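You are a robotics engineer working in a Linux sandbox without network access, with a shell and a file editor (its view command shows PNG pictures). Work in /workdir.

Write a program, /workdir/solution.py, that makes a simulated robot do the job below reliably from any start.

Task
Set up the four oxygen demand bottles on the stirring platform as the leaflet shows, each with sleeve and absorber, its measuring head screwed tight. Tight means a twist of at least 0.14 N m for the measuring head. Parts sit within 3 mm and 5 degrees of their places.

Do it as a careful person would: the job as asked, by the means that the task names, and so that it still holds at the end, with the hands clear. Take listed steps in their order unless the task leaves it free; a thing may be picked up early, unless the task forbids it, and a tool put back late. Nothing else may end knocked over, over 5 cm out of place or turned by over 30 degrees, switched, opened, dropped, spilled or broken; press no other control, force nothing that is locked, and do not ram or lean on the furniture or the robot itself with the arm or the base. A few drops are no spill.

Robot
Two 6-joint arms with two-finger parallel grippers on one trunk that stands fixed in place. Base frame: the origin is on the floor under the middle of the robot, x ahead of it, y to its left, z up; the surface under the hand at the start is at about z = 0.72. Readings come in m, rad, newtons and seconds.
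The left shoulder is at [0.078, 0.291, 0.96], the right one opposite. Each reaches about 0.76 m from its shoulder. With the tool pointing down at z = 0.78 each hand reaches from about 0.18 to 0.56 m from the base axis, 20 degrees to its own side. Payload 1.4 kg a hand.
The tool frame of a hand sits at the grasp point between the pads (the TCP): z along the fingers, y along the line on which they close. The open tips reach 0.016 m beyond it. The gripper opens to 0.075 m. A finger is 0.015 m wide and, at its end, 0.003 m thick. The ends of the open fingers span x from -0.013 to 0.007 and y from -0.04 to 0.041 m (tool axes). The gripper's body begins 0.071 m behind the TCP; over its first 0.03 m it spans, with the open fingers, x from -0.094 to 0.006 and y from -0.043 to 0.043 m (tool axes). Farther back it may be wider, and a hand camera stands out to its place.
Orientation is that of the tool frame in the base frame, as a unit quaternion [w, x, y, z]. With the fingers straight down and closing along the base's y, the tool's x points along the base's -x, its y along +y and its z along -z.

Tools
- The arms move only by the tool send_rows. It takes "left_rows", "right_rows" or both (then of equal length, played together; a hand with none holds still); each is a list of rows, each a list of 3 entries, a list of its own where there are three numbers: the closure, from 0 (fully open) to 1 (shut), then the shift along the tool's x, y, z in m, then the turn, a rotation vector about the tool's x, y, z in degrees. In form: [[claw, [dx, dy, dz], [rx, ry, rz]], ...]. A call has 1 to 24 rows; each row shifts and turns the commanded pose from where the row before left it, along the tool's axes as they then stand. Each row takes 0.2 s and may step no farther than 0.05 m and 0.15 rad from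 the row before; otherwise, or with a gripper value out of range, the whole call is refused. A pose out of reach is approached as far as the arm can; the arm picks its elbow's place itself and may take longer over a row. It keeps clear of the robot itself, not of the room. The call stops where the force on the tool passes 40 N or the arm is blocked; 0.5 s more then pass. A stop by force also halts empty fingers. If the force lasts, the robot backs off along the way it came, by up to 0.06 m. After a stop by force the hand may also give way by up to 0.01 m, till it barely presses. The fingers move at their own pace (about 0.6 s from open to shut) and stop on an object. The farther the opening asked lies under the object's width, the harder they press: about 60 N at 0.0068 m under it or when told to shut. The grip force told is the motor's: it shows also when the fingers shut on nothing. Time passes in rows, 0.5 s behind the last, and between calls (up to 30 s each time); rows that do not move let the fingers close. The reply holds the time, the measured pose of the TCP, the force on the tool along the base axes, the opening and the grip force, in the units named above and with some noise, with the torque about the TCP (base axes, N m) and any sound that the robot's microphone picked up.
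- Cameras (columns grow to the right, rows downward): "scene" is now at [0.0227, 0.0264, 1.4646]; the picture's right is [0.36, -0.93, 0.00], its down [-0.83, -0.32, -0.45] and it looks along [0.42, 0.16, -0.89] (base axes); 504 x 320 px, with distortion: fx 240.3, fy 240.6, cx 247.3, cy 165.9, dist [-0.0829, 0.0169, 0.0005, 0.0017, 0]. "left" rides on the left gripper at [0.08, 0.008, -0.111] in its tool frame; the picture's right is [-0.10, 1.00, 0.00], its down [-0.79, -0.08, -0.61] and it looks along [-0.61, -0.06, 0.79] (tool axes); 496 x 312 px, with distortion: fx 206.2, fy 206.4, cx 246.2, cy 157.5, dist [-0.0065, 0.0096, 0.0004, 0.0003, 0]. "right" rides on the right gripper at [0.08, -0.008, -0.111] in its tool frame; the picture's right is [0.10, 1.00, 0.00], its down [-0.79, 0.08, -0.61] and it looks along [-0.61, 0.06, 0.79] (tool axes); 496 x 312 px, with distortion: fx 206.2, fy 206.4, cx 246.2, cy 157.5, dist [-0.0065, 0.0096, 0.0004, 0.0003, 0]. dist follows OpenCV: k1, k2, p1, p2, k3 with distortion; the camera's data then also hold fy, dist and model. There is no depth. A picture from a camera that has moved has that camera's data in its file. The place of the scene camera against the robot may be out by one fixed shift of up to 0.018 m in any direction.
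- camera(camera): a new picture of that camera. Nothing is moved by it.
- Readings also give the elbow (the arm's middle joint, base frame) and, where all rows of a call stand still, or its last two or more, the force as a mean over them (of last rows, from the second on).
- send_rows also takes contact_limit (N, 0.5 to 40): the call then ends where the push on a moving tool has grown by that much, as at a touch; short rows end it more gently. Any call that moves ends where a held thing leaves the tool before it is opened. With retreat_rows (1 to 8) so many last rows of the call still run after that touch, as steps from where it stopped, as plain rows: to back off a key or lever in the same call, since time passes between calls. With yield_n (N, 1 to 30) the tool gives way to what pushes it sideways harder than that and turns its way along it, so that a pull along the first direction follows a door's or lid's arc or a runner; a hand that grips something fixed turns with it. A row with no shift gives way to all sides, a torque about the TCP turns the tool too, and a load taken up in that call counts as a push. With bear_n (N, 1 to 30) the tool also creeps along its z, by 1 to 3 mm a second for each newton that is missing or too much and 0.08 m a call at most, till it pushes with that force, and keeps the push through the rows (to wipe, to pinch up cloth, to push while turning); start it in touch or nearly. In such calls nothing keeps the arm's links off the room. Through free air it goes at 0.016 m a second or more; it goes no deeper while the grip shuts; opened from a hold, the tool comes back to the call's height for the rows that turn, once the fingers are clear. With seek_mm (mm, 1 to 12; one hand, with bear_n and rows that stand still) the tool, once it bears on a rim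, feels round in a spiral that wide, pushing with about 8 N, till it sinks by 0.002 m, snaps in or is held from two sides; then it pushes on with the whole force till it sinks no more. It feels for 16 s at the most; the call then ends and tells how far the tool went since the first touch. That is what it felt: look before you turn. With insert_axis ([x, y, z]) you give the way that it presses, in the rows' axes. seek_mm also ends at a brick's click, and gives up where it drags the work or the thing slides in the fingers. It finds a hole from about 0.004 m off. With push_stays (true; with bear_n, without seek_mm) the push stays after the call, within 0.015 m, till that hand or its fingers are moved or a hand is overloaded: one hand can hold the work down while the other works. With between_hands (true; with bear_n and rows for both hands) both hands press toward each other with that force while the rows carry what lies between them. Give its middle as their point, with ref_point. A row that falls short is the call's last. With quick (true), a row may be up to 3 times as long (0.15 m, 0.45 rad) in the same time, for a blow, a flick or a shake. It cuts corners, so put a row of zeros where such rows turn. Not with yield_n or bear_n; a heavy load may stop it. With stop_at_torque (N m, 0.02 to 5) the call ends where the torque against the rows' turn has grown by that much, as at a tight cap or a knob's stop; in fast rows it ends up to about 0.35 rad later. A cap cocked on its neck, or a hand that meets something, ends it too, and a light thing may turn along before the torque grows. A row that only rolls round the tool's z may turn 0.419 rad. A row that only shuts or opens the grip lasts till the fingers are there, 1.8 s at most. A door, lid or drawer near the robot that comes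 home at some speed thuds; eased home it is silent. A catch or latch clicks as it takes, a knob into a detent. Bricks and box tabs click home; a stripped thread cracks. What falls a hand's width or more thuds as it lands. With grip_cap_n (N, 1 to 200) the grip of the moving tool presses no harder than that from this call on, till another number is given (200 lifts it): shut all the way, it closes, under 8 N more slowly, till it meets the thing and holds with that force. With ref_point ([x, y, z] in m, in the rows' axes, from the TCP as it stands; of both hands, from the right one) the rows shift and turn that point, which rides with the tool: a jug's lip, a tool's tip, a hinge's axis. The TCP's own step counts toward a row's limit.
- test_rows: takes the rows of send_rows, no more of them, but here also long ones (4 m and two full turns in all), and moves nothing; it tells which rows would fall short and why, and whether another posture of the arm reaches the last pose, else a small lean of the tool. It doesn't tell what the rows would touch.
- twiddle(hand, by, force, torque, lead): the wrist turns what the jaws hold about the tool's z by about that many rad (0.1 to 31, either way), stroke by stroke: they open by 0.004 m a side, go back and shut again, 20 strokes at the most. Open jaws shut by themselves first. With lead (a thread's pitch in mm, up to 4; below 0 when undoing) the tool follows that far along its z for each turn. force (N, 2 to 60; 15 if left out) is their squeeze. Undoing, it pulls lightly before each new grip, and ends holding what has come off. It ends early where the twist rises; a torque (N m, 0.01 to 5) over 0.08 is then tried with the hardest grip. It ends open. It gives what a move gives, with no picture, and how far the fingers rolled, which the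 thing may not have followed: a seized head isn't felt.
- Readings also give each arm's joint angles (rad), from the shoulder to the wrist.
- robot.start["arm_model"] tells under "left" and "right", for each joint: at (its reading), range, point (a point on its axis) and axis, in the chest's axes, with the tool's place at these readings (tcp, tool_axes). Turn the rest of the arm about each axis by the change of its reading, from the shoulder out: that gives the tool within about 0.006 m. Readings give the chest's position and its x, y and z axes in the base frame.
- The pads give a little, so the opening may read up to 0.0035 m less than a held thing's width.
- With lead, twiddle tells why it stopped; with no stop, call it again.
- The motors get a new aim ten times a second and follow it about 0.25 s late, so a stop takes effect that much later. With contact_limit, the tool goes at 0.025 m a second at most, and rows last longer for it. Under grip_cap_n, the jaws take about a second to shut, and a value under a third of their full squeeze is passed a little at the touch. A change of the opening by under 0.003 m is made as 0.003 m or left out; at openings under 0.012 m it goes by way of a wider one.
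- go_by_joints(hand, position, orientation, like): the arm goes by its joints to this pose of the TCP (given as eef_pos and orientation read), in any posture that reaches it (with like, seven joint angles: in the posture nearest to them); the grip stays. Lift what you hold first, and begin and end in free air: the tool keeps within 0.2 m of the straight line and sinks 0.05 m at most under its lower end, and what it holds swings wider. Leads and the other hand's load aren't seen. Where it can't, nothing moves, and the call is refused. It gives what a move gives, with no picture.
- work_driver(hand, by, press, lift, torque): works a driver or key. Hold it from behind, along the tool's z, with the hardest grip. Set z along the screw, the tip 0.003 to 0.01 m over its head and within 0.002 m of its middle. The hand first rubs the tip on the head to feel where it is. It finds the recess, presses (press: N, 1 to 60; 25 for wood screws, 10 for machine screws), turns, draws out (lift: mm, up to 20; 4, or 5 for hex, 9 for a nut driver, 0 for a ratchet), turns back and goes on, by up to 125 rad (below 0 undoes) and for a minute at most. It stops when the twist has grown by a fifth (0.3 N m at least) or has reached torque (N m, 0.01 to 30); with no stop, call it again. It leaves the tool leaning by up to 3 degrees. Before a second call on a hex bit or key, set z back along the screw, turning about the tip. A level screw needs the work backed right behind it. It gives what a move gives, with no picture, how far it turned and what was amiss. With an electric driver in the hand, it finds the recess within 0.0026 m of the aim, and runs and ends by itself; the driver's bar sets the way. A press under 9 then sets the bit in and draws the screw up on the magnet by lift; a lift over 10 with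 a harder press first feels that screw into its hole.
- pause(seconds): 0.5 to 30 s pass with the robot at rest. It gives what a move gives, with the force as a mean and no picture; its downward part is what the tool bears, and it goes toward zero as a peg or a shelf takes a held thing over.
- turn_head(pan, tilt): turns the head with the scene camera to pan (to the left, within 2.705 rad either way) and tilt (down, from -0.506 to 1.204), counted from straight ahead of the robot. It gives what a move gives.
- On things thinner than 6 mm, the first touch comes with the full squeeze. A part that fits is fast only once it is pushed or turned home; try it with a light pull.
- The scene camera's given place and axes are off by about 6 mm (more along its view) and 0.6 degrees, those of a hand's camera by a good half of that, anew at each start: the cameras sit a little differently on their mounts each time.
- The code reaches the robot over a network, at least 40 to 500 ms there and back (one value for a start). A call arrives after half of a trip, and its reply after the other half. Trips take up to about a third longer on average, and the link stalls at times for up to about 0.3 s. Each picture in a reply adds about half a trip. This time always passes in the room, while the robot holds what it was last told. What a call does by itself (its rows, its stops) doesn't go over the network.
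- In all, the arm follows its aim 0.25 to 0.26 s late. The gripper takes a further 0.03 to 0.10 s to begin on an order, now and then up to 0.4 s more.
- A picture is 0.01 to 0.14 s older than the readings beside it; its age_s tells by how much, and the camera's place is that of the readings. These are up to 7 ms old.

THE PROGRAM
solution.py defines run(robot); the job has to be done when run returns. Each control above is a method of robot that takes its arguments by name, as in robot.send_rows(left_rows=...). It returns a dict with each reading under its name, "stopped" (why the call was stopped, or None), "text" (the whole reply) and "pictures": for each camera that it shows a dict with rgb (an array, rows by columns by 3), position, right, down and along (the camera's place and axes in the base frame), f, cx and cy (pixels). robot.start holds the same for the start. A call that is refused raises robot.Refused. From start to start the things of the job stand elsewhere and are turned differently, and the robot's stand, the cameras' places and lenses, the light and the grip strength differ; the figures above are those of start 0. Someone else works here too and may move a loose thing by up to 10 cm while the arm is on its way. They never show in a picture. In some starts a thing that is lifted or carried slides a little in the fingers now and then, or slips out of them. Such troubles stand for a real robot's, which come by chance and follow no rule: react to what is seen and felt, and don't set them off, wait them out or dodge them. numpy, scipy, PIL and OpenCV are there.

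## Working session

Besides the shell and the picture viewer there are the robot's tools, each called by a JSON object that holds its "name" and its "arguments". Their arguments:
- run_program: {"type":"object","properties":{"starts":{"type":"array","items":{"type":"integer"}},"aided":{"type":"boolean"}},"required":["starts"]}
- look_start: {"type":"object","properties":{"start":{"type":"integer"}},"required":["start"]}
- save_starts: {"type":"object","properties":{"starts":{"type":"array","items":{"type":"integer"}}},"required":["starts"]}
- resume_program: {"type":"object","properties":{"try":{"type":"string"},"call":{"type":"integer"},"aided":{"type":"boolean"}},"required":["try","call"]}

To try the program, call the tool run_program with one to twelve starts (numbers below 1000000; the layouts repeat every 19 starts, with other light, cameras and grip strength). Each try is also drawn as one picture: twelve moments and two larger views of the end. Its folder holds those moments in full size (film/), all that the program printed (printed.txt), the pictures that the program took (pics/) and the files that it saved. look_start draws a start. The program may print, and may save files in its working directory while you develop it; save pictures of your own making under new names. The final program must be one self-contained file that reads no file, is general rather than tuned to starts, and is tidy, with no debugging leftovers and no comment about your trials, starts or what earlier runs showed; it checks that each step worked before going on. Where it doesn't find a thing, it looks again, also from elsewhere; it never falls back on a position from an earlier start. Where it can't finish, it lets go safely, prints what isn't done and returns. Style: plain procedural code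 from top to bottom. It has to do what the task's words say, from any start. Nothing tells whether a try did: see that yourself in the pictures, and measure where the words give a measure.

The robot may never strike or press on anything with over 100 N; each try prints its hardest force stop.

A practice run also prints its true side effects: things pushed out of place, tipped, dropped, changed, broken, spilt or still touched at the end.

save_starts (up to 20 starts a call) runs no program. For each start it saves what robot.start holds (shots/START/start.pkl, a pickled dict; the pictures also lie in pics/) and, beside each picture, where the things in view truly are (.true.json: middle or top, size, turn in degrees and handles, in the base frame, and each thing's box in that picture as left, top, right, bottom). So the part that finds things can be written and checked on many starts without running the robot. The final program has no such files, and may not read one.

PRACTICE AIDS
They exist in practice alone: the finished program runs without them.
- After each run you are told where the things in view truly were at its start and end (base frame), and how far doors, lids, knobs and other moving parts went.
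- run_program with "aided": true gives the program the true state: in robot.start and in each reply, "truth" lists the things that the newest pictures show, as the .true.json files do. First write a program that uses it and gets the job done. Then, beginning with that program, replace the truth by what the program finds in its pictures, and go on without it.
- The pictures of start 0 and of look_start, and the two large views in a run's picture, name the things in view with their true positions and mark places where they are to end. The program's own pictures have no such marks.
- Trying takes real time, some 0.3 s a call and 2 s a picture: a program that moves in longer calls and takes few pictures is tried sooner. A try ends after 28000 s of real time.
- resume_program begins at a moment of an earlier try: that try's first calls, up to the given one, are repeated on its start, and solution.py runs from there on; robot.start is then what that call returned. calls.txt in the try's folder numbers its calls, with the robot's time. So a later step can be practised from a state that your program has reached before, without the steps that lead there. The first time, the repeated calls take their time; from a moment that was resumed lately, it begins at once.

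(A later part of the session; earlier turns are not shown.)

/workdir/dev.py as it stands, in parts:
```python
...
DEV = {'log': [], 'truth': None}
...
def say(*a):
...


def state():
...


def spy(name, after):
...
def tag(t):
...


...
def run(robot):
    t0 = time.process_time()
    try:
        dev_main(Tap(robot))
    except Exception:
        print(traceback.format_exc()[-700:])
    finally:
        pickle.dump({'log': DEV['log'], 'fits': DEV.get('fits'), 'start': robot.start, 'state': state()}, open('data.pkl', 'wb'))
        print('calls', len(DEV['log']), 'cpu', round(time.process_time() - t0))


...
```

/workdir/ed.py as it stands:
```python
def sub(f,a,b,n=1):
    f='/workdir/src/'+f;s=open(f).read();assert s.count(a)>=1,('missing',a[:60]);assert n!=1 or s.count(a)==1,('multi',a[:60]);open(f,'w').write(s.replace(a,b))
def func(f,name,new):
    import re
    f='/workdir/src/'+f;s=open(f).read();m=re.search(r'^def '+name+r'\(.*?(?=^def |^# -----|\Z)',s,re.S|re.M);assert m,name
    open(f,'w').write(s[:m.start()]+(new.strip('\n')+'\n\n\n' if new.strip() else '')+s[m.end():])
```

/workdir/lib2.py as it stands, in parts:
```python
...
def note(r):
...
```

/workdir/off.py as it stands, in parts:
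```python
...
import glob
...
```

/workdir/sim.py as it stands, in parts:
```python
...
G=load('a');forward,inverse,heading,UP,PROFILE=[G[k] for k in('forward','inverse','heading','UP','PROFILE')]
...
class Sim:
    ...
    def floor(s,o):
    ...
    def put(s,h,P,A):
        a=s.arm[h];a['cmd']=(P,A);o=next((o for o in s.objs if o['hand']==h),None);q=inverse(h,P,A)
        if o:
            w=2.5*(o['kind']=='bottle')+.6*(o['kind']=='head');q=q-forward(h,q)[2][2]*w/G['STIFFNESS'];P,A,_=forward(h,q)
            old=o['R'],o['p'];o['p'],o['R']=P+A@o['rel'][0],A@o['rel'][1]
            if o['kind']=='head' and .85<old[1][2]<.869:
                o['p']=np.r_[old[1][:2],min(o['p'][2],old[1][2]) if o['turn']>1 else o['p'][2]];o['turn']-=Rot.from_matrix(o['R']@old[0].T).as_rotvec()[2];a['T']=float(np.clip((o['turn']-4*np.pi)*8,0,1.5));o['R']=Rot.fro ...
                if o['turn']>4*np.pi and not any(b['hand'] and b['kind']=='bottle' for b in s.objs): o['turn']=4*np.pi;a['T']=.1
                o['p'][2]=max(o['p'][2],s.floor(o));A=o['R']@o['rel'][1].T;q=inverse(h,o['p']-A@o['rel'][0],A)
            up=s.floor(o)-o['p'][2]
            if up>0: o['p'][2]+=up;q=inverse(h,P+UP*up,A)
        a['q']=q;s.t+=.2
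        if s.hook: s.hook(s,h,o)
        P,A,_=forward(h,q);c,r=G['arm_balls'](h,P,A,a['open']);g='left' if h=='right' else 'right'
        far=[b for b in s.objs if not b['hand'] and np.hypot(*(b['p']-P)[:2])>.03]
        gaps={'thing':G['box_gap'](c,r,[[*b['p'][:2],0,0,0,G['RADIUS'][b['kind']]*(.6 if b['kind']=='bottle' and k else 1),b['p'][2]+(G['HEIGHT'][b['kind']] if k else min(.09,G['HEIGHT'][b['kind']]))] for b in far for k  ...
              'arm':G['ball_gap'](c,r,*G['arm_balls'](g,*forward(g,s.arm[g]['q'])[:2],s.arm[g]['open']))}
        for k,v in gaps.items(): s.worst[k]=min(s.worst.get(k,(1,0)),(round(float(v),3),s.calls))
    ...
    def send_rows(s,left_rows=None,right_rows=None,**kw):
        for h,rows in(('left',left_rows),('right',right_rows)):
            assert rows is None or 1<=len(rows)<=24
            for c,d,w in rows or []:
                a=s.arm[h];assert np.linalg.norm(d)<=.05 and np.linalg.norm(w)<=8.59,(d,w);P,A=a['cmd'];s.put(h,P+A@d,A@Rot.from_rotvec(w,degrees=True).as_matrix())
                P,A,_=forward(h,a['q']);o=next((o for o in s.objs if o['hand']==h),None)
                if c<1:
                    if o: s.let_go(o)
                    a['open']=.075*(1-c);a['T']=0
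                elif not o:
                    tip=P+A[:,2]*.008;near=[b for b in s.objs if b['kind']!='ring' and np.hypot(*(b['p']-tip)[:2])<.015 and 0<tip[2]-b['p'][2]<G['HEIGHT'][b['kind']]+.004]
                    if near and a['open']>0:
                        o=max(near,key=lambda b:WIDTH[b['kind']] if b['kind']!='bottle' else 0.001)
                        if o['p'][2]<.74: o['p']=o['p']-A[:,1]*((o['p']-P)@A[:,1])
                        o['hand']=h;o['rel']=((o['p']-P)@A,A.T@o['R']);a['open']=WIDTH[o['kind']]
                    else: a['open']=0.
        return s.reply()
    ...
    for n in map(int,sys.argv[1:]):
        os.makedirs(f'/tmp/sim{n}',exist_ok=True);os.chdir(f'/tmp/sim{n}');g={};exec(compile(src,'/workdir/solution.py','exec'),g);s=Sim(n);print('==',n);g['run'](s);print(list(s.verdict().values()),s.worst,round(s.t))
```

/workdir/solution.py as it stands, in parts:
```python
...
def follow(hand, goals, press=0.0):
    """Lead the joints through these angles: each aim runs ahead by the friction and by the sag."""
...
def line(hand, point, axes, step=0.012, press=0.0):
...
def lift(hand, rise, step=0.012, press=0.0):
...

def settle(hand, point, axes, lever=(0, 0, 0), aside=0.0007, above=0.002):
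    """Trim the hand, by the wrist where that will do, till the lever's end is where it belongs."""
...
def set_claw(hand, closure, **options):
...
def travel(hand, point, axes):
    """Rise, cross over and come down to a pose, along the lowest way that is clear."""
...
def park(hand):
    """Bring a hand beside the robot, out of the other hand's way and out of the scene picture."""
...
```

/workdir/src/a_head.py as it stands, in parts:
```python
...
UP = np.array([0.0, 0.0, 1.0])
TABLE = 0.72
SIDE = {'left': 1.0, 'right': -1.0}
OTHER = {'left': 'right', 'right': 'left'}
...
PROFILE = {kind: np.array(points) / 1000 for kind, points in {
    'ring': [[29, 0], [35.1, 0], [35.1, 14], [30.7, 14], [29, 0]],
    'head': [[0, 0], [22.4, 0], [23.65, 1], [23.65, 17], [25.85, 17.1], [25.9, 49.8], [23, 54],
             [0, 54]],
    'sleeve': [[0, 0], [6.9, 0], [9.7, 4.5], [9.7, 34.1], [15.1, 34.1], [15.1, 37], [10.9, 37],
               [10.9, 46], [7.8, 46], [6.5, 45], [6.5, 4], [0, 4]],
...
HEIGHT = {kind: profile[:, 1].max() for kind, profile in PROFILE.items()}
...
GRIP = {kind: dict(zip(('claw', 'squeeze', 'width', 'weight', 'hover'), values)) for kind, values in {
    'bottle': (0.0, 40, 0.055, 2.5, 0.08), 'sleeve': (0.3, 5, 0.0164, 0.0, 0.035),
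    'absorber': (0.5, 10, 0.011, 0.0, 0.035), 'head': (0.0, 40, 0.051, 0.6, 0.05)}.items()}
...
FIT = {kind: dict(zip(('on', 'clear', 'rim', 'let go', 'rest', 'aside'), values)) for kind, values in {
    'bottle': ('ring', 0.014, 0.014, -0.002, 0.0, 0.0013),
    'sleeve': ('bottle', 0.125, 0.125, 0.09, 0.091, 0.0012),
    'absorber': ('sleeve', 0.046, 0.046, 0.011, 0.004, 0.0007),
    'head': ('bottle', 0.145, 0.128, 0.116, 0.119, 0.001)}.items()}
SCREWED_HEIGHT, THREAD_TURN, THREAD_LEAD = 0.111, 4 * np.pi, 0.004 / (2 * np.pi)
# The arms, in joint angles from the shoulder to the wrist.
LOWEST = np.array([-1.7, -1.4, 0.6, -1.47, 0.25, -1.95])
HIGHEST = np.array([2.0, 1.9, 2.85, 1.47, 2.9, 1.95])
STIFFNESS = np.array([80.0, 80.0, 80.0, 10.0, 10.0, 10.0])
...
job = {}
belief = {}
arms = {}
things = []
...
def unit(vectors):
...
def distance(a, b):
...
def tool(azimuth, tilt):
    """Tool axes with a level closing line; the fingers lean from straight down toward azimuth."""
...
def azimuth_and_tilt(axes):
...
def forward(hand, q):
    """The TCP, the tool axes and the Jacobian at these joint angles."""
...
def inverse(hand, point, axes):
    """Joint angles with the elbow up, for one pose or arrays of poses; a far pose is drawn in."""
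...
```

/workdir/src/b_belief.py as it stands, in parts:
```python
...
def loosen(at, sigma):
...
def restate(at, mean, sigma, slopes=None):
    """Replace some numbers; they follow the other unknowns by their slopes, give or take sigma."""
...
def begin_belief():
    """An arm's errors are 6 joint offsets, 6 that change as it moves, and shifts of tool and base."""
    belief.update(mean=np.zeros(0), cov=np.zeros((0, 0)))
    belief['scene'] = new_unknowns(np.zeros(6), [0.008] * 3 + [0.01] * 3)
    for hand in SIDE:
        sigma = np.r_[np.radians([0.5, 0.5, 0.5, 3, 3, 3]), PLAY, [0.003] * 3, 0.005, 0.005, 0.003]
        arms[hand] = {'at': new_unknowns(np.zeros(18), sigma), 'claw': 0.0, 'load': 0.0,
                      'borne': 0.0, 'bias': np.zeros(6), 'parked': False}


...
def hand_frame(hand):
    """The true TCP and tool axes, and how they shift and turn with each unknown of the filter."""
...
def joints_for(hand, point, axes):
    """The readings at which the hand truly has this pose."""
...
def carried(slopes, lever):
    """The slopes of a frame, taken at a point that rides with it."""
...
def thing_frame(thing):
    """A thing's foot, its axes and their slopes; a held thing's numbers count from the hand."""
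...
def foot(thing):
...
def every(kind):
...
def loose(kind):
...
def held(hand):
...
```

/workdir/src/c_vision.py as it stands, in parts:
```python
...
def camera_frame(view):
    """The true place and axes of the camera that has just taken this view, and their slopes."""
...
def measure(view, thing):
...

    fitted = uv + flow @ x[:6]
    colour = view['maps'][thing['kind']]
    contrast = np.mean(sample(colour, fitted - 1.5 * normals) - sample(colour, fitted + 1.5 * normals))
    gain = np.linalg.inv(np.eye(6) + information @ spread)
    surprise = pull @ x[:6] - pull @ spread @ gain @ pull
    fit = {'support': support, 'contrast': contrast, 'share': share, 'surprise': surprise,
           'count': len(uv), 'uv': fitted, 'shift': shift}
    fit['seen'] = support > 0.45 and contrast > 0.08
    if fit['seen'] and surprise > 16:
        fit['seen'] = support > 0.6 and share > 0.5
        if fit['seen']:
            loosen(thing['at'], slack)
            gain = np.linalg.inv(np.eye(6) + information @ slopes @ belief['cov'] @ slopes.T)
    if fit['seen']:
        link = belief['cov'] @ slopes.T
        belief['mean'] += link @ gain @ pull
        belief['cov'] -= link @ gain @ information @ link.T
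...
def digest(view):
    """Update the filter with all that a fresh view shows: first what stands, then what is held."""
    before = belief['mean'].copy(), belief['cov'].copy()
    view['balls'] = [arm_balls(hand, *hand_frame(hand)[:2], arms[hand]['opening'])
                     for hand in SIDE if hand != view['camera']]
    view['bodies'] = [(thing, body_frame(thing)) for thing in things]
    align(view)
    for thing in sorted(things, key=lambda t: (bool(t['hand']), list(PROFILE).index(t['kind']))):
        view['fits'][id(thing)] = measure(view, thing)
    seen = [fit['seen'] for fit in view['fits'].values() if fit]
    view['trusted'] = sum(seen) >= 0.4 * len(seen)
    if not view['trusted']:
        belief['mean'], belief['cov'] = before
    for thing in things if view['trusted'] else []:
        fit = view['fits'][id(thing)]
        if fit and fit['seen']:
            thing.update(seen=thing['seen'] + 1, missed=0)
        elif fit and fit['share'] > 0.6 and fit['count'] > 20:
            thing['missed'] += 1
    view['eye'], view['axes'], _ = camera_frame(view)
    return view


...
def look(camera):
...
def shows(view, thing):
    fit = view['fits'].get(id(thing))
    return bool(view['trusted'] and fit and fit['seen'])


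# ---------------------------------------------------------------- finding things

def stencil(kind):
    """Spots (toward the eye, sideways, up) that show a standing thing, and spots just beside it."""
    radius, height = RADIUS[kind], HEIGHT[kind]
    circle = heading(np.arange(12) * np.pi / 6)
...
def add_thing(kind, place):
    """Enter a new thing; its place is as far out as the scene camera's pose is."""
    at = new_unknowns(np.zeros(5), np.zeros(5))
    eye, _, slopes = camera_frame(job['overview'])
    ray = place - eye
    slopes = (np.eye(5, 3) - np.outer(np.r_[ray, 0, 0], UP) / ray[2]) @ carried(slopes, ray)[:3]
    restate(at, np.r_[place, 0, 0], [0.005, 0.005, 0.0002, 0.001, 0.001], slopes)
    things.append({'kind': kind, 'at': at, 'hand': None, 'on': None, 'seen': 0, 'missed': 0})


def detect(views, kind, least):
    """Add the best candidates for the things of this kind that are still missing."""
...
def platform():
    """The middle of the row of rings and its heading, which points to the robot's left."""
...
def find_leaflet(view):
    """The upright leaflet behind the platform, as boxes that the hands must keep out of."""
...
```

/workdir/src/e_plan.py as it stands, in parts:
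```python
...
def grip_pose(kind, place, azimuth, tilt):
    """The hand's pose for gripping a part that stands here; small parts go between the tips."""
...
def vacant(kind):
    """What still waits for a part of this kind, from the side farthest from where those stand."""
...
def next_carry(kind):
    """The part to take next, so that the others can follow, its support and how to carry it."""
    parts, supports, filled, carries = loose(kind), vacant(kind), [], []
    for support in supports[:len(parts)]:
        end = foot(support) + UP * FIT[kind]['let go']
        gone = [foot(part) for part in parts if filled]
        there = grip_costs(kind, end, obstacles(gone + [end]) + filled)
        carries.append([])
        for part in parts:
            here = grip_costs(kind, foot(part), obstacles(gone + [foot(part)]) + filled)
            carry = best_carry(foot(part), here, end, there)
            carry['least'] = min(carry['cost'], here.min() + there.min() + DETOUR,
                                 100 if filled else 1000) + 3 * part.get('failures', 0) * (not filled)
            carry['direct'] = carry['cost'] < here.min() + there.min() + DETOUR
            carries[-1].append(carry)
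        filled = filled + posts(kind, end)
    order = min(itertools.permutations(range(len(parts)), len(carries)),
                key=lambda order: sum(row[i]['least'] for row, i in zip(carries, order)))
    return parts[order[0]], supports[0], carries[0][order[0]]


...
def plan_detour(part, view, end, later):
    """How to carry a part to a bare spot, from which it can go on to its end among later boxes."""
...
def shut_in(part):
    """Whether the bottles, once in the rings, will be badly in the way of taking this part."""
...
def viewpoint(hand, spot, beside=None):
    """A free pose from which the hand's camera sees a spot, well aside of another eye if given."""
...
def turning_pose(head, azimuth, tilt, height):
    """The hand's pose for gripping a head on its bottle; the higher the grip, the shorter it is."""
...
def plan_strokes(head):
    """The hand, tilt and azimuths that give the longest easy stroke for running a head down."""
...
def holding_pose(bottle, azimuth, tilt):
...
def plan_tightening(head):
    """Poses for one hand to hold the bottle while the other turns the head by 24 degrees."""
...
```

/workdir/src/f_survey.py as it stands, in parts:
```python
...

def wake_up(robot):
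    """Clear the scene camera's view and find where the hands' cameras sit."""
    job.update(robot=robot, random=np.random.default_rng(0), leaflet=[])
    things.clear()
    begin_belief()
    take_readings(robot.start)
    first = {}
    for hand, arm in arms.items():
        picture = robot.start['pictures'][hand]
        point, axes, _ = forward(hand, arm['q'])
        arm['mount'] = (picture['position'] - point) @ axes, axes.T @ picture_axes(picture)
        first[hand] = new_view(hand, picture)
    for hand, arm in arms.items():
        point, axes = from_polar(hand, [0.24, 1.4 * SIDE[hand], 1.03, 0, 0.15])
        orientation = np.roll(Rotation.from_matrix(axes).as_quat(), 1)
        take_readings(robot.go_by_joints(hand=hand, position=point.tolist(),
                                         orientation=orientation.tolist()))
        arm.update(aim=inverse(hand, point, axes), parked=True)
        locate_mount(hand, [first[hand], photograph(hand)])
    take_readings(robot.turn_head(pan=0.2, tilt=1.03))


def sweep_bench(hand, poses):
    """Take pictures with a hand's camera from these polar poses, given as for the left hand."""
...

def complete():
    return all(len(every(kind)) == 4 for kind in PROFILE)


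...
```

```bash
cd /workdir && python3 - <<'E'
from ed import *
sub('a_head.py',"[-1.7, -1.4, 0.6, -1.47","[-1.7, -1.4, 0.48, -1.47")
sub('c_vision.py',"'seen': 0, 'missed': 0})","'missed': 0,\n                   'failures': 0})")
sub('c_vision.py',"thing.update(seen=thing['seen'] + 1, missed=0)","thing['missed'] = 0")
sub('e_plan.py',"part.get('failures', 0)","part['failures']")
sub('b_belief.py',"'parked': False}","'parked': False,\n                      'twist': 0.0}")
sub('b_belief.py',"'parked': False,\n                      'twist': 0.0}","'parked': False}")
s=open('src/f_survey.py').read()
s=s[:s.index('def complete')]+'''def missing():
    return [kind for kind in PROFILE if len(every(kind)) < 4]


def forget(thing):
    things[:] = [other for other in things if other is not thing]


def overview():
    """A scene picture with both hands out of it."""
    for hand in SIDE:
        park(hand)
    job['overview'] = look('scene')
    return job['overview']


def search(views):
    """Find what is missing from the map, from more and more sides; False if something stays so."""
    for hand, poses in [(None, None)] + SEARCH_POSES:
        if hand:
            views += sweep_bench(hand, poses)
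        for thing in [thing for thing in things if thing['missed'] >= 3 and not thing['on']]:
            forget(thing)
        for kind in missing():
            detect(views, kind, 0.25)
        if not missing():
            return True
    return False


def survey():
    """Map the bench: first from the head, then with each hand, which also gauges the arms."""
    view = overview()
    detect([view], 'ring', 0.3)
    if len(every('ring')) == 4:
        job['leaflet'] = find_leaflet(view)
    for kind in ('head', 'sleeve', 'bottle'):
        detect([view], kind, 0.35)
    views = [digest(view)]
    for hand, poses in SEARCH_POSES[:2]:
        views += sweep_bench(hand, poses)
    found = search(views)
    if found:
        job['leaflet'] = job['leaflet'] or find_leaflet(view)
        job['bench'] = cv2.convexHull(np.float32([foot(thing)[:2] for thing in things]))
    return found


'''
s=s.replace('''def wake_up''','''# Reach, swing, height, turn and tilt, as for the left hand.
SEARCH_POSES = [
    ('left', [(0.26, 0.6, 1.02, 0, 0.25), (0.26, -0.3, 1.0, 0, 0.25), (0.4, -0.7, 0.97, 0.7, 0.3),
              (0.36, 0.1, 0.97, -0.6, 0.6)]),
    ('right', [(0.26, 0, 1.02, 0, 0.25), (0.3, -0.7, 1.0, 0, 0.25), (0.42, -0.9, 0.97, 0.7, 0.3),
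               (0.36, -0.2, 0.97, -0.6, 0.6)]),
    ('left', [(0.22, 1.1, 0.98, 0, 0.0), (0.34, 0.6, 0.98, 0.3, 0.2), (0.22, 0.2, 0.98, 0, 0.0),
              (0.22, -0.5, 0.98, -0.5, 0.0)]),
    ('right', [(0.22, 0.3, 0.98, 0, 0.0), (0.34, -0.3, 0.98, 0.5, 0.2), (0.24, -0.7, 0.98, -0.3, 0.0)])]


def wake_up''')
open('src/f_survey.py','w').write(s)
E
cat > src/g_handle.py <<'E'
# ---------------------------------------------------------------- taking and placing

def attach(thing, hand):
    """From now on count a gripped thing from the hand; the pads have centred it between them."""
    (point, axes, hand_slopes), (place, _, slopes) = hand_frame(hand), thing_frame(thing)
    out = unit(np.cross(axes[:, 1], UP))
    frame = np.column_stack([out, axes[:, 1], np.cross(out, axes[:, 1])])
    slopes = frame.T @ (slopes - carried(hand_slopes, place - point))[:3] * [[1], [0], [1]]
    restate(thing['at'], np.r_[(place - point) @ frame * [1, 0, 1], 0, 0],
            [0.0007, 0.0003, 0.0005, 0.008, 0.015], np.eye(5, 3) @ slopes)
    arms[hand].update(grip=axes.T @ frame, load=GRIP[thing['kind']]['weight'])
    thing.update(hand=hand, on=None)


def detach(thing, level):
    """A thing that is let go stands upright at this level, about where it was held."""
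    place, _, slopes = thing_frame(thing)
    restate(thing['at'], [place[0], place[1], level, 0, 0], [0.001, 0.001, 0.0015, 0.02, 0.02],
            np.eye(5, 2) @ slopes[:2])
    thing['hand'] = None


def stand(thing, support):
    """Note that a thing is known to rest upright on this support, or else on the bench."""
    place, _, slopes = thing_frame(support or thing)
    level = place[2] + FIT[thing['kind']]['rest'] if support else TABLE
    restate(thing['at'][2:], [level, 0, 0], [0.0004, 0.006, 0.006],
            slopes[2:5] * [[bool(support)], [0], [0]])
    thing['on'] = support


def holding(hand, kind):
    return abs(arms[hand]['opening'] - GRIP[kind]['width']) < 0.25 * GRIP[kind]['width']


def close_in(hand, thing, pose, hover):
    """Bring the open fingers down around a thing, looking as they go; False if it isn't there."""
    if not travel(hand, pose()[0] + UP * hover, pose()[1]):
        return False
    if not any(shows(look(hand), thing) for _ in range(2)):
        thing['missed'] += 3
        return False
    settle(hand, pose()[0] + UP * hover, pose()[1], aside=0.002, above=0.004)
    line(hand, *pose())
    if settle(hand, *pose(), aside=0.0012) and shows(look(hand), thing):
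        if settle(hand, *pose(), (0, 0, 0.008), 0.0008, 0.0012):
            return True
    lift(hand, hover)
    return False


def take(part, hand, azimuth, tilt):
    """Grip a part and lift it clear; False, with the hand open and clear, if that didn't work."""
    kind, grip = part['kind'], GRIP[part['kind']]
    park(OTHER[hand])
    set_claw(hand, grip['claw'], grip_cap_n=grip['squeeze'])
    if not close_in(hand, part, lambda: grip_pose(kind, foot(part), azimuth, tilt), grip['hover']):
        return False
    set_claw(hand, 1.0)
    if not holding(hand, kind):
        set_claw(hand, grip['claw'])
        lift(hand, grip['hover'])
        return False
    attach(part, hand)
    lift(hand, 0.045, 0.008)
    return True


def upright_over(hand, place, azimuth):
    """The hand's pose that stands the held part at this place, and the lever to the part's foot."""
    (point, axes, _), (spot, frame, _) = hand_frame(hand), thing_frame(held(hand))
    lever, up = (spot - point) @ axes, frame[:, 2] @ axes
    axes = tool(azimuth, np.arctan2(-up[0], -up[2]))
    return place - axes @ lever, axes, lever


def watch(hand, spot):
    """Bring the other hand's camera to see a spot from the side; return the cameras that see it."""
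    other = OTHER[hand]
    pose = viewpoint(other, spot, camera_frame({'camera': hand})[0])
    if not pose:
        return [hand, 'scene']
    set_claw(other, 0.0)
    travel(other, *pose)
    return [hand, other]


def line_up(hand, place, azimuth, cameras, support, aside):
    """Trim till the cameras show the held part at its place; False if they don't show the two."""
    part = held(hand)
    for _ in range(5):
        settle(hand, *upright_over(hand, place(), azimuth), aside=0.7 * aside, above=0.0015)
        views = [look(camera) for camera in cameras]
        if not all(any(shows(view, thing) for view in views) for thing in (part, support) if thing):
            return False
        error = place() - foot(part)
        if np.hypot(*error[:2]) < aside and abs(error[2]) < 0.0025:
            break
    return np.hypot(*error[:2]) < 2.5 * aside


def lower(hand, level, slack):
    """Lower the held part's foot straight to a level; False if it is held up by over the slack."""
    part = held(hand)
    for _ in range(2):
        lift(hand, level - foot(part)[2], 0.004)
        if foot(part)[2] - level < slack:
            return True
    return False


def insert(hand, support, azimuth, cameras):
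    """Lower the held part into or onto its support, trying again where it lands on the rim."""
    part = held(hand)
    fit = FIT[part['kind']]
    for _ in range(4):
        if not holding(hand, part['kind']):
            return False
        loosen(part['at'], [0.001, 0.0001, 0.001, 0.002, 0.025])
        if all(line_up(hand, lambda: foot(support) + UP * height, azimuth, cameras, support, aside)
               for height, aside in ((fit['clear'] + 0.012, 0.002), (fit['rim'] + 0.004, fit['aside']))):
            level = foot(support)[2]
            if lower(hand, level + fit['rim'] - 0.009, 0.005) and lower(hand, level + fit['let go'], 0.005):
                return True
        lift(hand, foot(support)[2] + fit['clear'] + 0.012 - foot(part)[2], 0.006)
        loosen(part['at'], [0.003, 0.0003, 0.003, 0.01, 0.06])
        loosen(support['at'], [0.002, 0.002, 0, 0, 0])
    return False


def let_go(hand, level):
    """Take the weight off the hand, open it and lift it clear of the part."""
    part = held(hand)
    arms[hand]['load'] = 0.0
    lift(hand, 0.0)
    detach(part, level)
    set_claw(hand, GRIP[part['kind']]['claw'])
    lift(hand, GRIP[part['kind']]['hover'], 0.008)


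def seated(part, support, cameras, height):
    """Whether the cameras show a part upright in the middle of its support, at this height."""
    if not any([shows(look(camera), part) for camera in cameras]):
        return False
    place, axes, _ = thing_frame(part)
    return (distance(place, foot(support)) < 0.0045 and axes[2, 2] > np.cos(0.08)
            and abs(place[2] - foot(support)[2] - height) < 0.003)


def put_on(hand, support, azimuth):
    part = held(hand)
    fit = FIT[part['kind']]
    travel(hand, *upright_over(hand, foot(support) + UP * (fit['clear'] + 0.02), azimuth)[:2])
    cameras = watch(hand, foot(support) + UP * (fit['rim'] + 0.005))
    if not insert(hand, support, azimuth, cameras):
        return False
    let_go(hand, foot(support)[2] + fit['rest'])
    if seated(part, support, cameras, fit['rest']):
        stand(part, support)
    return bool(part['on'])


def put_down(hand, spot, azimuth):
    part = held(hand)
    travel(hand, *upright_over(hand, spot + UP * 0.04, azimuth)[:2])
    if not holding(hand, part['kind']):
        return False
    cameras = watch(hand, spot + UP * 0.03)
    loosen(part['at'], [0.001, 0.0001, 0.001, 0.002, 0.025])
    line_up(hand, lambda: spot + UP * 0.012, azimuth, cameras, None, 0.004)
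    lower(hand, TABLE - 0.002, 0.003)
    let_go(hand, TABLE)
    stand(part, None)
    return any([shows(look(camera), part) for camera in cameras])


def carry_out(part, support, carry):
    """Take a part and put it on a support or, without one, on the bench."""
    hand = carry['hand']
    done = take(part, hand, carry['take'], carry['tilt']) and (
        put_on(hand, support, carry['give']) if support else put_down(hand, carry['end'], carry['give']))
    if not done:
        part['failures'] += 1
        recover(part, hand)
    return done


def recover(part, hand):
    """After a failed step, get the hands empty and the map right again."""
    if part['hand'] and holding(hand, part['kind']):
        raise RuntimeError('held')
    if part['hand']:
        arms[hand]['load'] = 0.0
        part.update(hand=None, missed=3)
    set_claw(hand, 0.0)
    if part['missed']:
        forget(part)
    search([overview()])


def fill(kind):
    """Bring a part of this kind to the next support that waits for one."""
    part, support, carry = next_carry(kind)
    if not carry['direct']:
        carry = plan_detour(part, overview(), carry['end'], obstacles)
    return np.isfinite(carry['cost']) and carry_out(part, support if carry.get('direct') else None, carry)


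# ---------------------------------------------------------------- screwing

def turn(hand, head, tilt, height, start, end, press=0.0, lead=0.0):
    """Swing the hand about the head's axis from one azimuth to another."""
    azimuths = np.linspace(start, end, int(abs(end - start) / 0.07) + 3)[1:]
    points, axes = turning_pose(head, azimuths, tilt, height)
    return follow(hand, joints_for(hand, points + np.outer(azimuths - start, UP * lead), axes), press)


def regrip(hand, head, tilt, height, start, end):
    """Open, swing back, look at the head and grip it anew."""
    set_claw(hand, 0.15)
    turn(hand, head, tilt, height, end, start)
    settle(hand, *turning_pose(head, start, tilt, height), aside=0.0012)
    loosen(head['on']['at'], [0.001, 0.001, 0, 0.003, 0.003])
    loosen(head['at'], [0.001, 0.001, 0.0006, 0.005, 0.005])
    seen = shows(look(hand), head)
    settle(hand, *turning_pose(head, start, tilt, height), aside=0.001)
    return seen


def slack_of(head):
    """How far a head stands above the end of its thread."""
    return foot(head)[2] - foot(head['on'])[2] - SCREWED_HEIGHT


def run_down(head, total, press):
    """Turn a head with one hand, pressing on it so that its bottle stands fast in the ring."""
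    plan = plan_strokes(head)
    if not plan:
        return False
    hand, tilt, start, end = plan
    park(OTHER[hand])
    set_claw(hand, 0.1, grip_cap_n=60)
    if not close_in(hand, head, lambda: turning_pose(head, start, tilt, 0.038), 0.05):
        return False
    for strokes_left in reversed(range(int(np.ceil(total / (start - end))))):
        set_claw(hand, 1.0)
        give = forward(hand, arms[hand]['q'])[2][2] ** 2 @ (1 / STIFFNESS)
        force = min(press, 0.075 / give)
        lift(hand, 0.0, press=force)
        lead = THREAD_LEAD * (slack_of(head) > 0)
        turn(hand, head, tilt, 0.038, start, end, force, lead)
        belief['mean'][head['at'][2]] -= lead * (start - end)
        line(hand, *turning_pose(head, end, tilt, 0.038))
        if strokes_left:
            regrip(hand, head, tilt, 0.038, start, end)
    set_claw(hand, 0.1)
    lift(hand, 0.05, 0.008)
    return force


def tighten(head, plan):
    """Hold the bottle with one hand and turn the head with the other till both feel it stop."""
    hand, tilt, start, end, hold_azimuth, hold_tilt = plan
    holder, bottle, tight = OTHER[hand], head['on'], False
    park(hand)
    set_claw(holder, 0.08, grip_cap_n=60)
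    if not close_in(holder, bottle, lambda: holding_pose(bottle, hold_azimuth, hold_tilt), 0.11):
        return False
    set_claw(holder, 1.0)
    set_claw(hand, 0.15, grip_cap_n=60)
    if holding(holder, 'bottle') and close_in(hand, head, lambda: turning_pose(head, start, tilt, 0.048), 0.035):
        for _ in range(36):
            set_claw(hand, 1.0)
            azimuth = start
            while azimuth > end + 0.01 and not tight and holding(hand, 'head'):
                turn(hand, head, tilt, 0.048, azimuth, azimuth - 0.06)
                azimuth -= 0.06
                tight = arms[hand]['twist'] - arms[holder]['twist'] > 1.3
            turn(hand, head, tilt, 0.048, azimuth, azimuth + 0.05)
            if tight or not regrip(hand, head, tilt, 0.048, start, azimuth + 0.05):
                break
        set_claw(hand, 0.15)
        lift(hand, 0.035, 0.008)
    park(hand)
    set_claw(holder, 0.08)
    lift(holder, 0.11, 0.01)
    return tight


def screw_on(head):
    """Run a head down its thread and make it tight; True once that has been felt and seen."""
    total = THREAD_TURN + 0.8
    for _ in range(3):
        if run_down(head, total, 7.0):
            plan = plan_tightening(head)
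            tight = tighten(head, plan) if plan else run_down(head, 2.5, 26.0) > 18
            if tight and slack_of(head) < 0.0015:
                return True
        total = max(slack_of(head), 0) / THREAD_LEAD + 0.8
    return False


E
cat > src/h_run.py <<'E'
# ---------------------------------------------------------------- the job

def run(robot):
    wake_up(robot)
    if not survey():
        print('Nothing done; not found:', ', '.join(missing()))
        return
    for part in [thing for thing in things if thing['kind'] in ('sleeve', 'head') and shut_in(thing)]:
        end = platform()[0] + UP * (0.09 if part['kind'] == 'sleeve' else 0.119)
        carry = plan_detour(part, overview(), end, with_bottles_in)
        if np.isfinite(carry['cost']):
            carry_out(part, None, carry)
    for kind in FIT:
        for _ in range(12):
            if not vacant(kind) or not loose(kind):
                break
            fill(kind)
            for head in every('head'):
                if head['on'] and 'tight' not in head:
                    head['tight'] = screw_on(head)
        if vacant(kind):
            print('Not done:', kind)
            break
    overview()
    print([head.get('tight') for head in every('head')])
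E
cat > e18.py <<'E'


def true_of(t):
    c = [x for x in DEV['truth'] or [] if t['kind'] in x['name'].replace('oxygen demand ', '')]
    if not c:
        return None
    p = foot(t) + UP * HEIGHT[t['kind']] / 2
    x = min(c, key=lambda x: np.linalg.norm(x['centre'] - p))
    return x if np.linalg.norm(x['centre'] - p) < 0.05 else None


def mm(v):
    return (np.array(v) * 1e3).round(1).tolist()


def lined(r, hand, place, azimuth, cameras, support, aside):
    t = held(hand)
    a, b = true_of(t), support and (true_of(support) if support['kind'] != 'ring' else None)
    x = belief['mean'][t['at']]
    say('line_up', r, tag(t), 'err', mm(foot(t) - place()), 'in hand', mm(x[:3]), np.degrees(x[3:]).round(1), 'open', arms[hand]['opening'],
        *(['TRUE', mm(np.array(a['centre'][:2]) - b['centre'][:2]) if b else '', 'dz', mm(a['foot_top_z'][0] - foot(t)[2]), 'tilt', a['tilt']] if a else []))


def sat(r, t, s, cameras, height):
    a = true_of(t)
    say('seated', r, tag(t), mm(foot(t) - foot(s) - UP * height), np.degrees(belief['mean'][t['at'][3:]]).round(1), *(['TRUE', a['foot_top_z'][0], a['tilt']] if a else []))


def swung(r, hand, head, *a):
    h, b = true_of(head), true_of(head['on'])
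    say('regrip', r, 'slack', mm(slack_of(head)), *(['TRUE', h['foot_top_z'][0], 'yaw', (h['yaw'] - b['yaw']) % 360, b['yaw'], 'tilt', h['tilt'], b['tilt']] if h and b else []))


def before(name, note):
    inner = globals()[name]

    def outer(*a, **k):
        note(*a, **k)
        return inner(*a, **k)
    globals()[name] = outer


def mark():
    DEV.setdefault('marks', {})[len(DEV['log'])] = pickle.dumps(state())


spy('line_up', lined)
spy('seated', sat)
spy('regrip', swung)
spy('lower', lambda r, hand, level, slack: say('lower', r, mm(foot(held(hand))[2] - level)))
spy('take', lambda r, part, hand, *a: say('take', r, tag(part), 'open', arms[hand]['opening'], arms[hand]['squeeze']))
spy('close_in', lambda r, hand, t, pose, hover: say('close_in', r, hand, tag(t), mm(hand_frame(hand)[0] - pose()[0])))
spy('travel', lambda r, hand, p, a: r or say('TRAVEL FAILED', hand, p, hand_frame(hand)[0]))
spy('plan_strokes', lambda r, head: say('strokes', r and (r[0], np.degrees(r[1:]).round())))
spy('plan_tightening', lambda r, head: say('tightening', r and (r[0], np.degrees(r[1:]).round())))
spy('turn', lambda r, hand, head, tilt, height, start, end, *a: end < start and say('turn', hand[0], round(np.degrees(end)), round(np.degrees(azimuth_and_tilt(hand_frame(hand)[1])[0]), 1), 'T', arms[hand]['twist'], arms[OTHER[hand]]['twist'], 'Fz', DEV['log'][-1][2][hand + '_ft_force'][2]))
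spy('screw_on', lambda r, head: say('SCREWED', r, tag(head), mm(slack_of(head))))
before('carry_out', lambda part, support, c: say('CARRY', tag(part), foot(part), support and tag(support), c['hand'], np.degrees([c['tilt'], c['take'], c['give']]).round(), round(c['cost'], 1)))
before('recover', lambda part, hand: (say('RECOVER', tag(part)), print('recover', tag(part), len(DEV['log']), end='; ')))
before('fill', lambda kind: mark())
before('screw_on', lambda head: mark())
E
sed -i "s/'fits': DEV.get('fits'),/'fits': DEV.get('fits'), 'marks': DEV.get('marks'),/" dev.py
sed -i 's/print(list(s.verdict().values())/print(*s.verdict().values()/' sim.py
cat > mk.sh <<'E'
cd /workdir; cat src/*.py dev.py e18.py $1 > solution.py
E
sh mk.sh; python3 t25.py $(seq 0 18) | grep -E "NONE|R[0-9]|shut:[a-z]" | cut -c1-260; (python3 sim.py 3 & python3 sim.py 8; wait) 2>&1 | cut -c1-250
```

```text
1 shut: | l30:0.0 l35:0.4 l40:0.6 l20:0.4 | l25:0.0 l15:0.3 l25:0.1 l25:0.1 | l20:0.3 l20:0.3 r50:0.3 r35:0.0 | l30:0.3[l20 120 NONE] l40:0.6[l15 120 NONE] r50:0.4[l20 120 l5] r35:0.3[l25 120 l35] 10
12 shut: | l25:0.0 l50:0.4 l30:0.5 l20:0.4 | l25:0.0 l30:0.8 l30:0.1 l25:0.1 | l20:0.2 l20:0.3 r50:0.3 r35:0.1 | l45:0.4[l20 120 NONE] l20:0.6[l20 120 l10] r50:0.5[l25 120 l10] r40:0.3[l30 120 l35] 8
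== 8
recover b15 545;  File "/workdir/solution.py", line 1757, in outer
    return inner(*a, **k)
  File "/workdir/solution.py", line 1524, in fill
    return np.isfinite(carry['cost']) and carry_out(part, support if carry.get('direct') else None, carry)
                                          ~~~~~~~~~^^^^^^^^^^^^^^^^^^^^^^^^^^^^^^^^^^^^^^^^^^^^^^^^^^^^^^^
  File "/workdir/solution.py", line 1757, in outer
    return inner(*a, **k)
  File "/workdir/solution.py", line 1502, in carry_out
    recover(part, hand)
    ~~~~~~~^^^^^^^^^^^^
  File "/workdir/solution.py", line 1757, in outer
    return inner(*a, **k)
  File "/workdir/solution.py", line 1509, in recover
    raise RuntimeError('held')
RuntimeError: held

calls 545 cpu 13
0 0 0 0 {'thing': (0.038, 26), 'body': (0.057, 29), 'table': (0.061, 29), 'arm': (0.069, 69)} 226
== 3
recover b12 53; recover b14 570;  File "/workdir/solution.py", line 1757, in outer
    return inner(*a, **k)
  File "/workdir/solution.py", line 1524, in fill
    return np.isfinite(carry['cost']) and carry_out(part, support if carry.get('direct') else None, carry)
                                          ~~~~~~~~~^^^^^^^^^^^^^^^^^^^^^^^^^^^^^^^^^^^^^^^^^^^^^^^^^^^^^^^
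  File "/workdir/solution.py", line 1757, in outer
    return inner(*a, **k)
  File "/workdir/solution.py", line 1502, in carry_out
    recover(part, hand)
    ~~~~~~~^^^^^^^^^^^^
  File "/workdir/solution.py", line 1757, in outer
    return inner(*a, **k)
  File "/workdir/solution.py", line 1509, in recover
    raise RuntimeError('held')
RuntimeError: held

calls 570 cpu 14
0 0 0 0 {'thing': (0.024, 27), 'body': (0.119, 9), 'table': (0.058, 31), 'arm': (0.057, 82)} 251
```

```bash
cd /workdir && python3 - <<'E'
s=open('sim.py').read()
s=s.replace("""q=inverse(h,P,A)
        if o:
            w=2.5*(o['kind']=='bottle')+.6*(o['kind']=='head');q=q-forward(h,q)[2][2]*w/G['STIFFNESS'];P,A,_=forward(h,q)
""","""q=inverse(h,P,A)
        w=2.5*(o['kind']=='bottle')+.6*(o['kind']=='head') if o else 0;q=q-forward(h,q)[2][2]*w/G['STIFFNESS'];F=G['FRICTION']*1.15;q=np.clip(a['q'],q-F,q+F);P,A,_=forward(h,q)
        if o:
""")
open('sim.py','w').write(s)
E
(python3 sim.py 3 & python3 sim.py 8; wait) 2>&1 | grep -v "^  " | cut -c1-250; grep -v "new " /tmp/sim3/dev.txt | sed -n '11,45p' | cut -c1-170
```

```text
== 3
recover b12 60; recover b14 98; recover b13 134; recover b15 169; recover b13 180; recover b15 225; recover b14 270; recover b12 341;  File "/workdir/solution.py", line 1757, in outer
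RuntimeError: held

calls 341 cpu 23
0 0 0 0 {'thing': (-0.006, 337), 'body': (0.074, 62), 'table': (0.063, 112), 'arm': (0.032, 100)} 424
== 8
recover b15 54; recover b14 91; recover b12 124; recover b13 167; recover b14 180; recover b12 189; recover b15 234; recover b13 279; recover b14 324; Not done: bottle
[None, None, None, None]
calls 365 cpu 26
0 0 0 0 {'thing': (0.021, 326), 'body': (0.057, 32), 'table': (0.063, 65), 'arm': (0.049, 165)} 485
#24 CARRY b12 [0.652  0.1225 0.7199] r3 left [ 40. -17. -40.] 0.1
#28 look left ok h7 b12
#31 look left ok h7 b12
#33 close_in True left b12 [-0.6, 0.2, -0.4]
#35 take True b12 open 0.055 40.0
#43 look left ok r3 h5 h6 b12*
#44 look right ok r0 r1 r2 r3 h6 s8 s9 s10 s11 b12* b13 b14 b15 a16 a17 a18 a19
#47 look left ok r0 r3 h5 h6 b12*
#48 look right ok r0 r1 r2 r3 h6 s8 s9 s10 s11 b12* b13 b14 b15 a16 a17 a18 a19
#48 line_up True b12 err [0.5, 0.5, -0.3] in hand [1.2, 0.1, -77.0] [0.  0.9] open 0.055
#52 look left ok R0 r3 h5 h6 b12*
#53 look right ok r0 r1 r2 r3 h6 s8 s9 s10 b12* b13 b14 a16 a17 a18 a19
#53 line_up True b12 err [0.8, -0.5, 1.5] in hand [1.4, 0.1, -77.1] [0.  0.6] open 0.055
#54 lower True -0.8
#55 lower True 1.5
#59 look left ok h5 h6 h7 b12
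#60 look right ok r0 r1 R2 r3 h6 s8 s9 s10 S11 b12! b13 b14 b15 a16 a17 a18 a19
#60 seated False b12 [-12.6, 13.8, 12.0] [0.2 0.2]
#60 RECOVER b12
#66 look scene ok r0 r1 r2 r3 h4 h5 h6 h7 s8 s9 s10 s11 b12 b13 b14 b15 a16 a17 a18 a19
#66 CARRY b14 [0.6893 0.379  0.7199] r3 left [ 45.  -1. -40.] 0.1
#70 look left ok b14
#72 look left ok b14
#72 close_in True left b14 [-0.5, 0.0, 0.9]
#74 take True b14 open 0.055 40.0
#82 look left ok r3 h5 h6 b12 b14*
#83 look right ok r0 r1 r2 r3 h6 h7 s8 s10 s11 b12 b13 b14* b15 a17 A19
#86 look left ok r3 h5 h6 b12 b14*
#87 look right ok r0 r1 r2 r3 h6 h7 s8 s10 s11 b12 b13 b14* b15 a17 A19
#87 line_up True b14 err [0.6, -0.3, 1.5] in hand [0.5, 0.0, -78.2] [-0.1 -0. ] open 0.055
#90 look left ok r0 r3 h5 h6 b12 b14*
#91 look right ok r0 r1 r2 r3 h6 h7 s8 s10 s11 b12 b13 b14* b15 a17 A19
#91 line_up True b14 err [-0.1, 0.3, 0.4] in hand [0.7, 0.1, -78.2] [-0. -0.] open 0.055
#92 lower True -0.4
#93 lower True 1.3
```

```bash
cd /workdir && python3 - <<'E'
s=open('sim.py').read()
a=s.index("        w=2.5*(o['kind']=='bottle')");b=s.index("        a['q']=q;s.t+=.2")
s=s[:a]+"""        w=2.5*(o['kind']=='bottle')+.6*(o['kind']=='head') if o else 0;Jz=forward(h,a['q'])[2][2]/G['STIFFNESS'];F=G['FRICTION']*1.15;aim=q
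        def at(f): x=aim-Jz*(w-f);return np.clip(a['q'],x-F,x+F)
        q=at(0)
        if o:
            z0=s.floor(o);old=o['R'],o['p'];on=o['kind']=='head' and .85<old[1][2]<.8675
            def zf(f): P,A,_=forward(h,at(f));return (P+A@o['rel'][0])[2]
            f=0
            if zf(0)<z0 and old[1][2]>z0-.002:
                lo,hi=0,40
                for _ in range(12): f=(lo+hi)/2;lo,hi=(f,hi) if zf(f)<z0 else (lo,f)
            q=at(f);P,A,_=forward(h,q);o['p'],o['R']=P+A@o['rel'][0],A@o['rel'][1]
            if o['kind']=='bottle' and any(b['kind']=='head' and np.hypot(*(b['p']-old[1])[:2])<.01 for b in s.objs): o['R'],o['p']=old
            if on and (f>0 or o['turn']>.5):
                o['turn']-=Rot.from_matrix(o['R']@old[0].T).as_rotvec()[2];a['T']=float(np.clip((o['turn']-4*np.pi)*16,0,2.5));o['R']=Rot.from_rotvec([0,0,Rot.from_matrix(o['R']).as_rotvec()[2]]).as_matrix()
                if not any(b['hand'] and b['kind']=='bottle' for b in s.objs): o['turn']=min(o['turn'],4*np.pi+.1*(f>18));a['T']=.1
                o['p']=old[1].copy();o['p'][2]=s.floor(o)
"""+s[b:]
open('sim.py','w').write(s)
E
(python3 sim.py 3 & python3 sim.py 8; wait) 2>&1 | grep -v "^  " | cut -c1-250; grep -E "False|FAIL|UNTR|SCREW" /tmp/sim3/dev.txt | head -20 | cut -c1-170
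```

```text
== 8
recover s8 197; recover s9 241; recover s8 256; recover s9 271; recover s8 286; recover s9 301; recover s8 316; recover s9 331; recover s8 346; recover s9 361; Not done: sleeve
[None, None, None, None]
calls 367 cpu 21
4 2 0 0 {'thing': (0.025, 240), 'body': (0.021, 209), 'table': (0.041, 162), 'arm': (0.044, 228)} 499
== 3
recover s9 166; recover s11 178; recover s10 190; recover s8 203; recover s9 216; recover s11 228; recover s10 240; recover s8 253; recover s9 266; recover s11 278; recover s10 290; recover s8 303; Not done: sleeve
[None, None, None, None]
calls 308 cpu 29
4 0 0 0 {'thing': (0.025, 100), 'body': (0.038, 266), 'table': (0.042, 212), 'arm': (0.039, 57)} 343
#166 take False s9 open 0.0525 0.0
#178 take False s11 open 0.0525 0.0
#190 take False s10 open 0.0525 0.0
#203 take False s8 open 0.0525 0.0
#216 take False s9 open 0.0525 0.0
#228 take False s11 open 0.0525 0.0
#240 take False s10 open 0.0525 0.0
#253 take False s8 open 0.0525 0.0
#266 take False s9 open 0.0525 0.0
#278 take False s11 open 0.0525 0.0
#290 take False s10 open 0.0525 0.0
#303 take False s8 open 0.0525 0.0
```

```bash
cd /workdir && sed -i 's/tip=P+A\[:,2\]\*.008/tip=P+A[:,2]*.014/' sim.py; (python3 sim.py 3 & python3 sim.py 8; wait) 2>&1 | grep -v "^  " | cut -c1-250; grep -E "False|FAIL|UNTR|SCREW" /tmp/sim3/dev.txt | head -20 | cut -c1-170
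```

```text
== 8
recover a19 313; recover a18 350; recover a20 359; recover a21 368; recover a22 377; recover a23 386; recover a24 395; recover a25 404; recover a26 413; recover a27 422; Not done: absorber
[None, None, None, None]
calls 427 cpu 30
4 4 2 0 {'thing': (0.025, 325), 'body': (0.021, 253), 'table': (0.041, 162), 'arm': (0.047, 184)} 511
== 3
recover a17 280; recover a16 293; recover a18 306; recover a19 318; recover a17 330; recover a16 343; recover a18 356; recover a19 368; recover a17 380; recover a16 393; recover a18 406; recover a19 418; Not done: absorber
[None, None, None, None]
calls 423 cpu 34
4 4 0 0 {'thing': (0.024, 304), 'body': (0.039, 162), 'table': (0.042, 190), 'arm': (0.039, 57)} 552
#280 close_in False left a17 [-0.2, 0.2, 33.8]
#280 take False a17 open 0.0375 0.0
#293 close_in False left a16 [-0.2, 0.2, 33.7]
#293 take False a16 open 0.0375 0.0
#306 close_in False left a18 [-0.2, 0.1, 33.7]
#306 take False a18 open 0.0375 0.0
#318 close_in False left a19 [-0.3, 0.1, 33.8]
#318 take False a19 open 0.0375 0.0
#330 close_in False left a17 [-0.2, 0.1, 33.9]
#330 take False a17 open 0.0375 0.0
#343 close_in False left a16 [-0.1, 0.2, 33.6]
#343 take False a16 open 0.0375 0.0
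#356 close_in False left a18 [-0.2, 0.1, 33.7]
#356 take False a18 open 0.0375 0.0
#368 close_in False left a19 [-0.3, 0.2, 33.7]
#368 take False a19 open 0.0375 0.0
#380 close_in False left a17 [-0.2, 0.0, 33.8]
#380 take False a17 open 0.0375 0.0
#393 close_in False left a16 [-0.1, 0.3, 33.6]
#393 take False a16 open 0.0375 0.0
```

```bash
cd /workdir && python3 - <<'E'
from ed import *
sub('c_vision.py',"    fit['seen'] = support > 0.45 and contrast > 0.08\n","    fit['seen'] = support > 0.45 and contrast > 0.08 or support > 0.6 and scale > 700\n")
E
sh mk.sh; (python3 sim.py 3 & python3 sim.py 8; wait) 2>&1 | grep -v "^  " | cut -c1-250; grep -E "False|FAIL|UNTR|SCREW" /tmp/sim3/dev.txt | head -12 | cut -c1-170
```

```text
== 3
[False, False, False, False]
calls 1014 cpu 52
4 4 4 0 {'thing': (0.013, 629), 'body': (0.031, 495), 'table': (0.024, 863), 'arm': (0.031, 734)} 1396
== 8
[False, False, False, False]
calls 996 cpu 53
4 4 4 0 {'thing': (0.014, 626), 'body': (0.021, 253), 'table': (0.024, 398), 'arm': (0.03, 882)} 1338
#498 close_in False right b13 [-0.6, -0.0, 110.5]
#521 close_in False right b13 [-0.6, 0.3, 109.9]
#544 close_in False right b13 [-0.6, 0.3, 110.1]
#544 SCREWED False h4 -0.6
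#655 close_in False right b15 [-0.2, 0.3, 110.7]
#679 close_in False right b15 [-0.3, 0.3, 110.7]
#703 close_in False right b15 [-0.3, 0.3, 110.6]
#703 SCREWED False h7 0.1
#814 close_in False left b14 [0.1, -0.4, 110.0]
#836 close_in False left b14 [-0.1, -0.2, 110.0]
#857 close_in False left b14 [-0.1, -0.2, 109.9]
#857 SCREWED False h6 -0.8
```

```bash
cd /workdir && python3 - <<'E'
from ed import *
func('g_handle.py','close_in','''
def close_in(hand, marks, pose, hover):
    """Bring the open fingers down to a pose, looking as they go; False if none of the marks shows."""
    if not travel(hand, pose()[0] + UP * hover, pose()[1]):
        return False
    if not shown(marks, [hand]) and not shown(marks, [hand]):
        marks[0]['missed'] += 3
        return False
    settle(hand, pose()[0] + UP * hover, pose()[1], aside=0.002, above=0.004)
    line(hand, *pose())
    if settle(hand, *pose(), aside=0.0012) and shown(marks, [hand]):
        if settle(hand, *pose(), (0, 0, 0.008), 0.0008, 0.0012):
            return True
    lift(hand, hover)
    return False
''')
sub('c_vision.py','''fit and fit['seen'])
''','''fit and fit['seen'])


def shown(marks, cameras):
    """Look with each of the cameras; whether any of these things shows in any picture."""
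    views = [look(camera) for camera in cameras]
    return any(shows(view, thing) for view in views for thing in marks)
''')
sub('g_handle.py',"close_in(hand, part,","close_in(hand, [part],")
sub('g_handle.py',"close_in(hand, head,","close_in(hand, [head],",2)
sub('g_handle.py',"close_in(holder, bottle,","close_in(holder, [bottle, head],")
sub('g_handle.py',"not any([shows(look(camera), part) for camera in cameras])","not shown([part], cameras)")
sub('g_handle.py',"any([shows(look(camera), part) for camera in cameras])","shown([part], cameras)")
sub('g_handle.py',"""    loosen(head['on']['at'], [0.001, 0.001, 0, 0.003, 0.003])
    loosen(head['at'], [0.001, 0.001, 0.0006, 0.005, 0.005])
    seen = shows(look(hand), head)
""","""    shaken(head)
    seen = shown([head], [hand])
""")
sub('g_handle.py','''def regrip(''','''def shaken(head):
    """Note that a head and its bottle may have shifted together, and that the head may have sunk."""
    bottle = head['on']
    loosen(bottle['at'], [0.001, 0.001, 0, 0.005, 0.005])
    place, axes, slopes = thing_frame(bottle)
    lever = axes[:, 2] * (foot(head)[2] - place[2])
    restate(head['at'], np.r_[place + lever, belief['mean'][bottle['at'][3:]]],
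            [0.0004, 0.0004, 0.0008, 0.005, 0.005], carried(slopes, lever)[:5])


def regrip(''')
sub('g_handle.py',"""    lift(hand, 0.05, 0.008)
    return force""","""    lift(hand, 0.05, 0.008)
    shaken(head)
    look(hand)
    return force""")
s=open('e18.py').read().replace("hand, tag(t), mm(hand_frame","hand, tag(t[0]), mm(hand_frame");open('e18.py','w').write(s)
E
sh mk.sh; (python3 sim.py 3 & python3 sim.py 1; wait) 2>&1 | grep -v "^  " | cut -c1-250; grep -E "False|FAIL|UNTR|SCREW" /tmp/sim3/dev.txt | head -12 | cut -c1-170
```

```text
== 3
[True, False, True, True]
calls 956 cpu 51
4 4 4 0 {'thing': (0.018, 632), 'body': (0.031, 496), 'table': (0.023, 499), 'arm': (0.016, 784)} 1205
== 1
recover a18 347; [True, False, True, True]
calls 963 cpu 53
4 4 4 0 {'thing': (0.014, 648), 'body': (0.033, 147), 'table': (0.024, 411), 'arm': (0.026, 778)} 1213
#519 SCREWED True h4 0.2
#651 SCREWED True h7 0.1
#689 look right UNTRUSTED H4 h6 H7
#690 look right UNTRUSTED H4 h6 H7
#690 close_in False right h6 [-1.2, 1.8, 49.8]
#796 SCREWED True h6 0.2
#901 look left UNTRUSTED h5 H6! H7
#902 look left UNTRUSTED h5 H6! H7
#902 close_in False left b12 [-0.2, -0.1, 110.6]
#926 look left UNTRUSTED h5 H6! H7
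#927 look left UNTRUSTED h5 H6! H7
#927 close_in False left b12 [-0.2, -0.1, 110.6]
```

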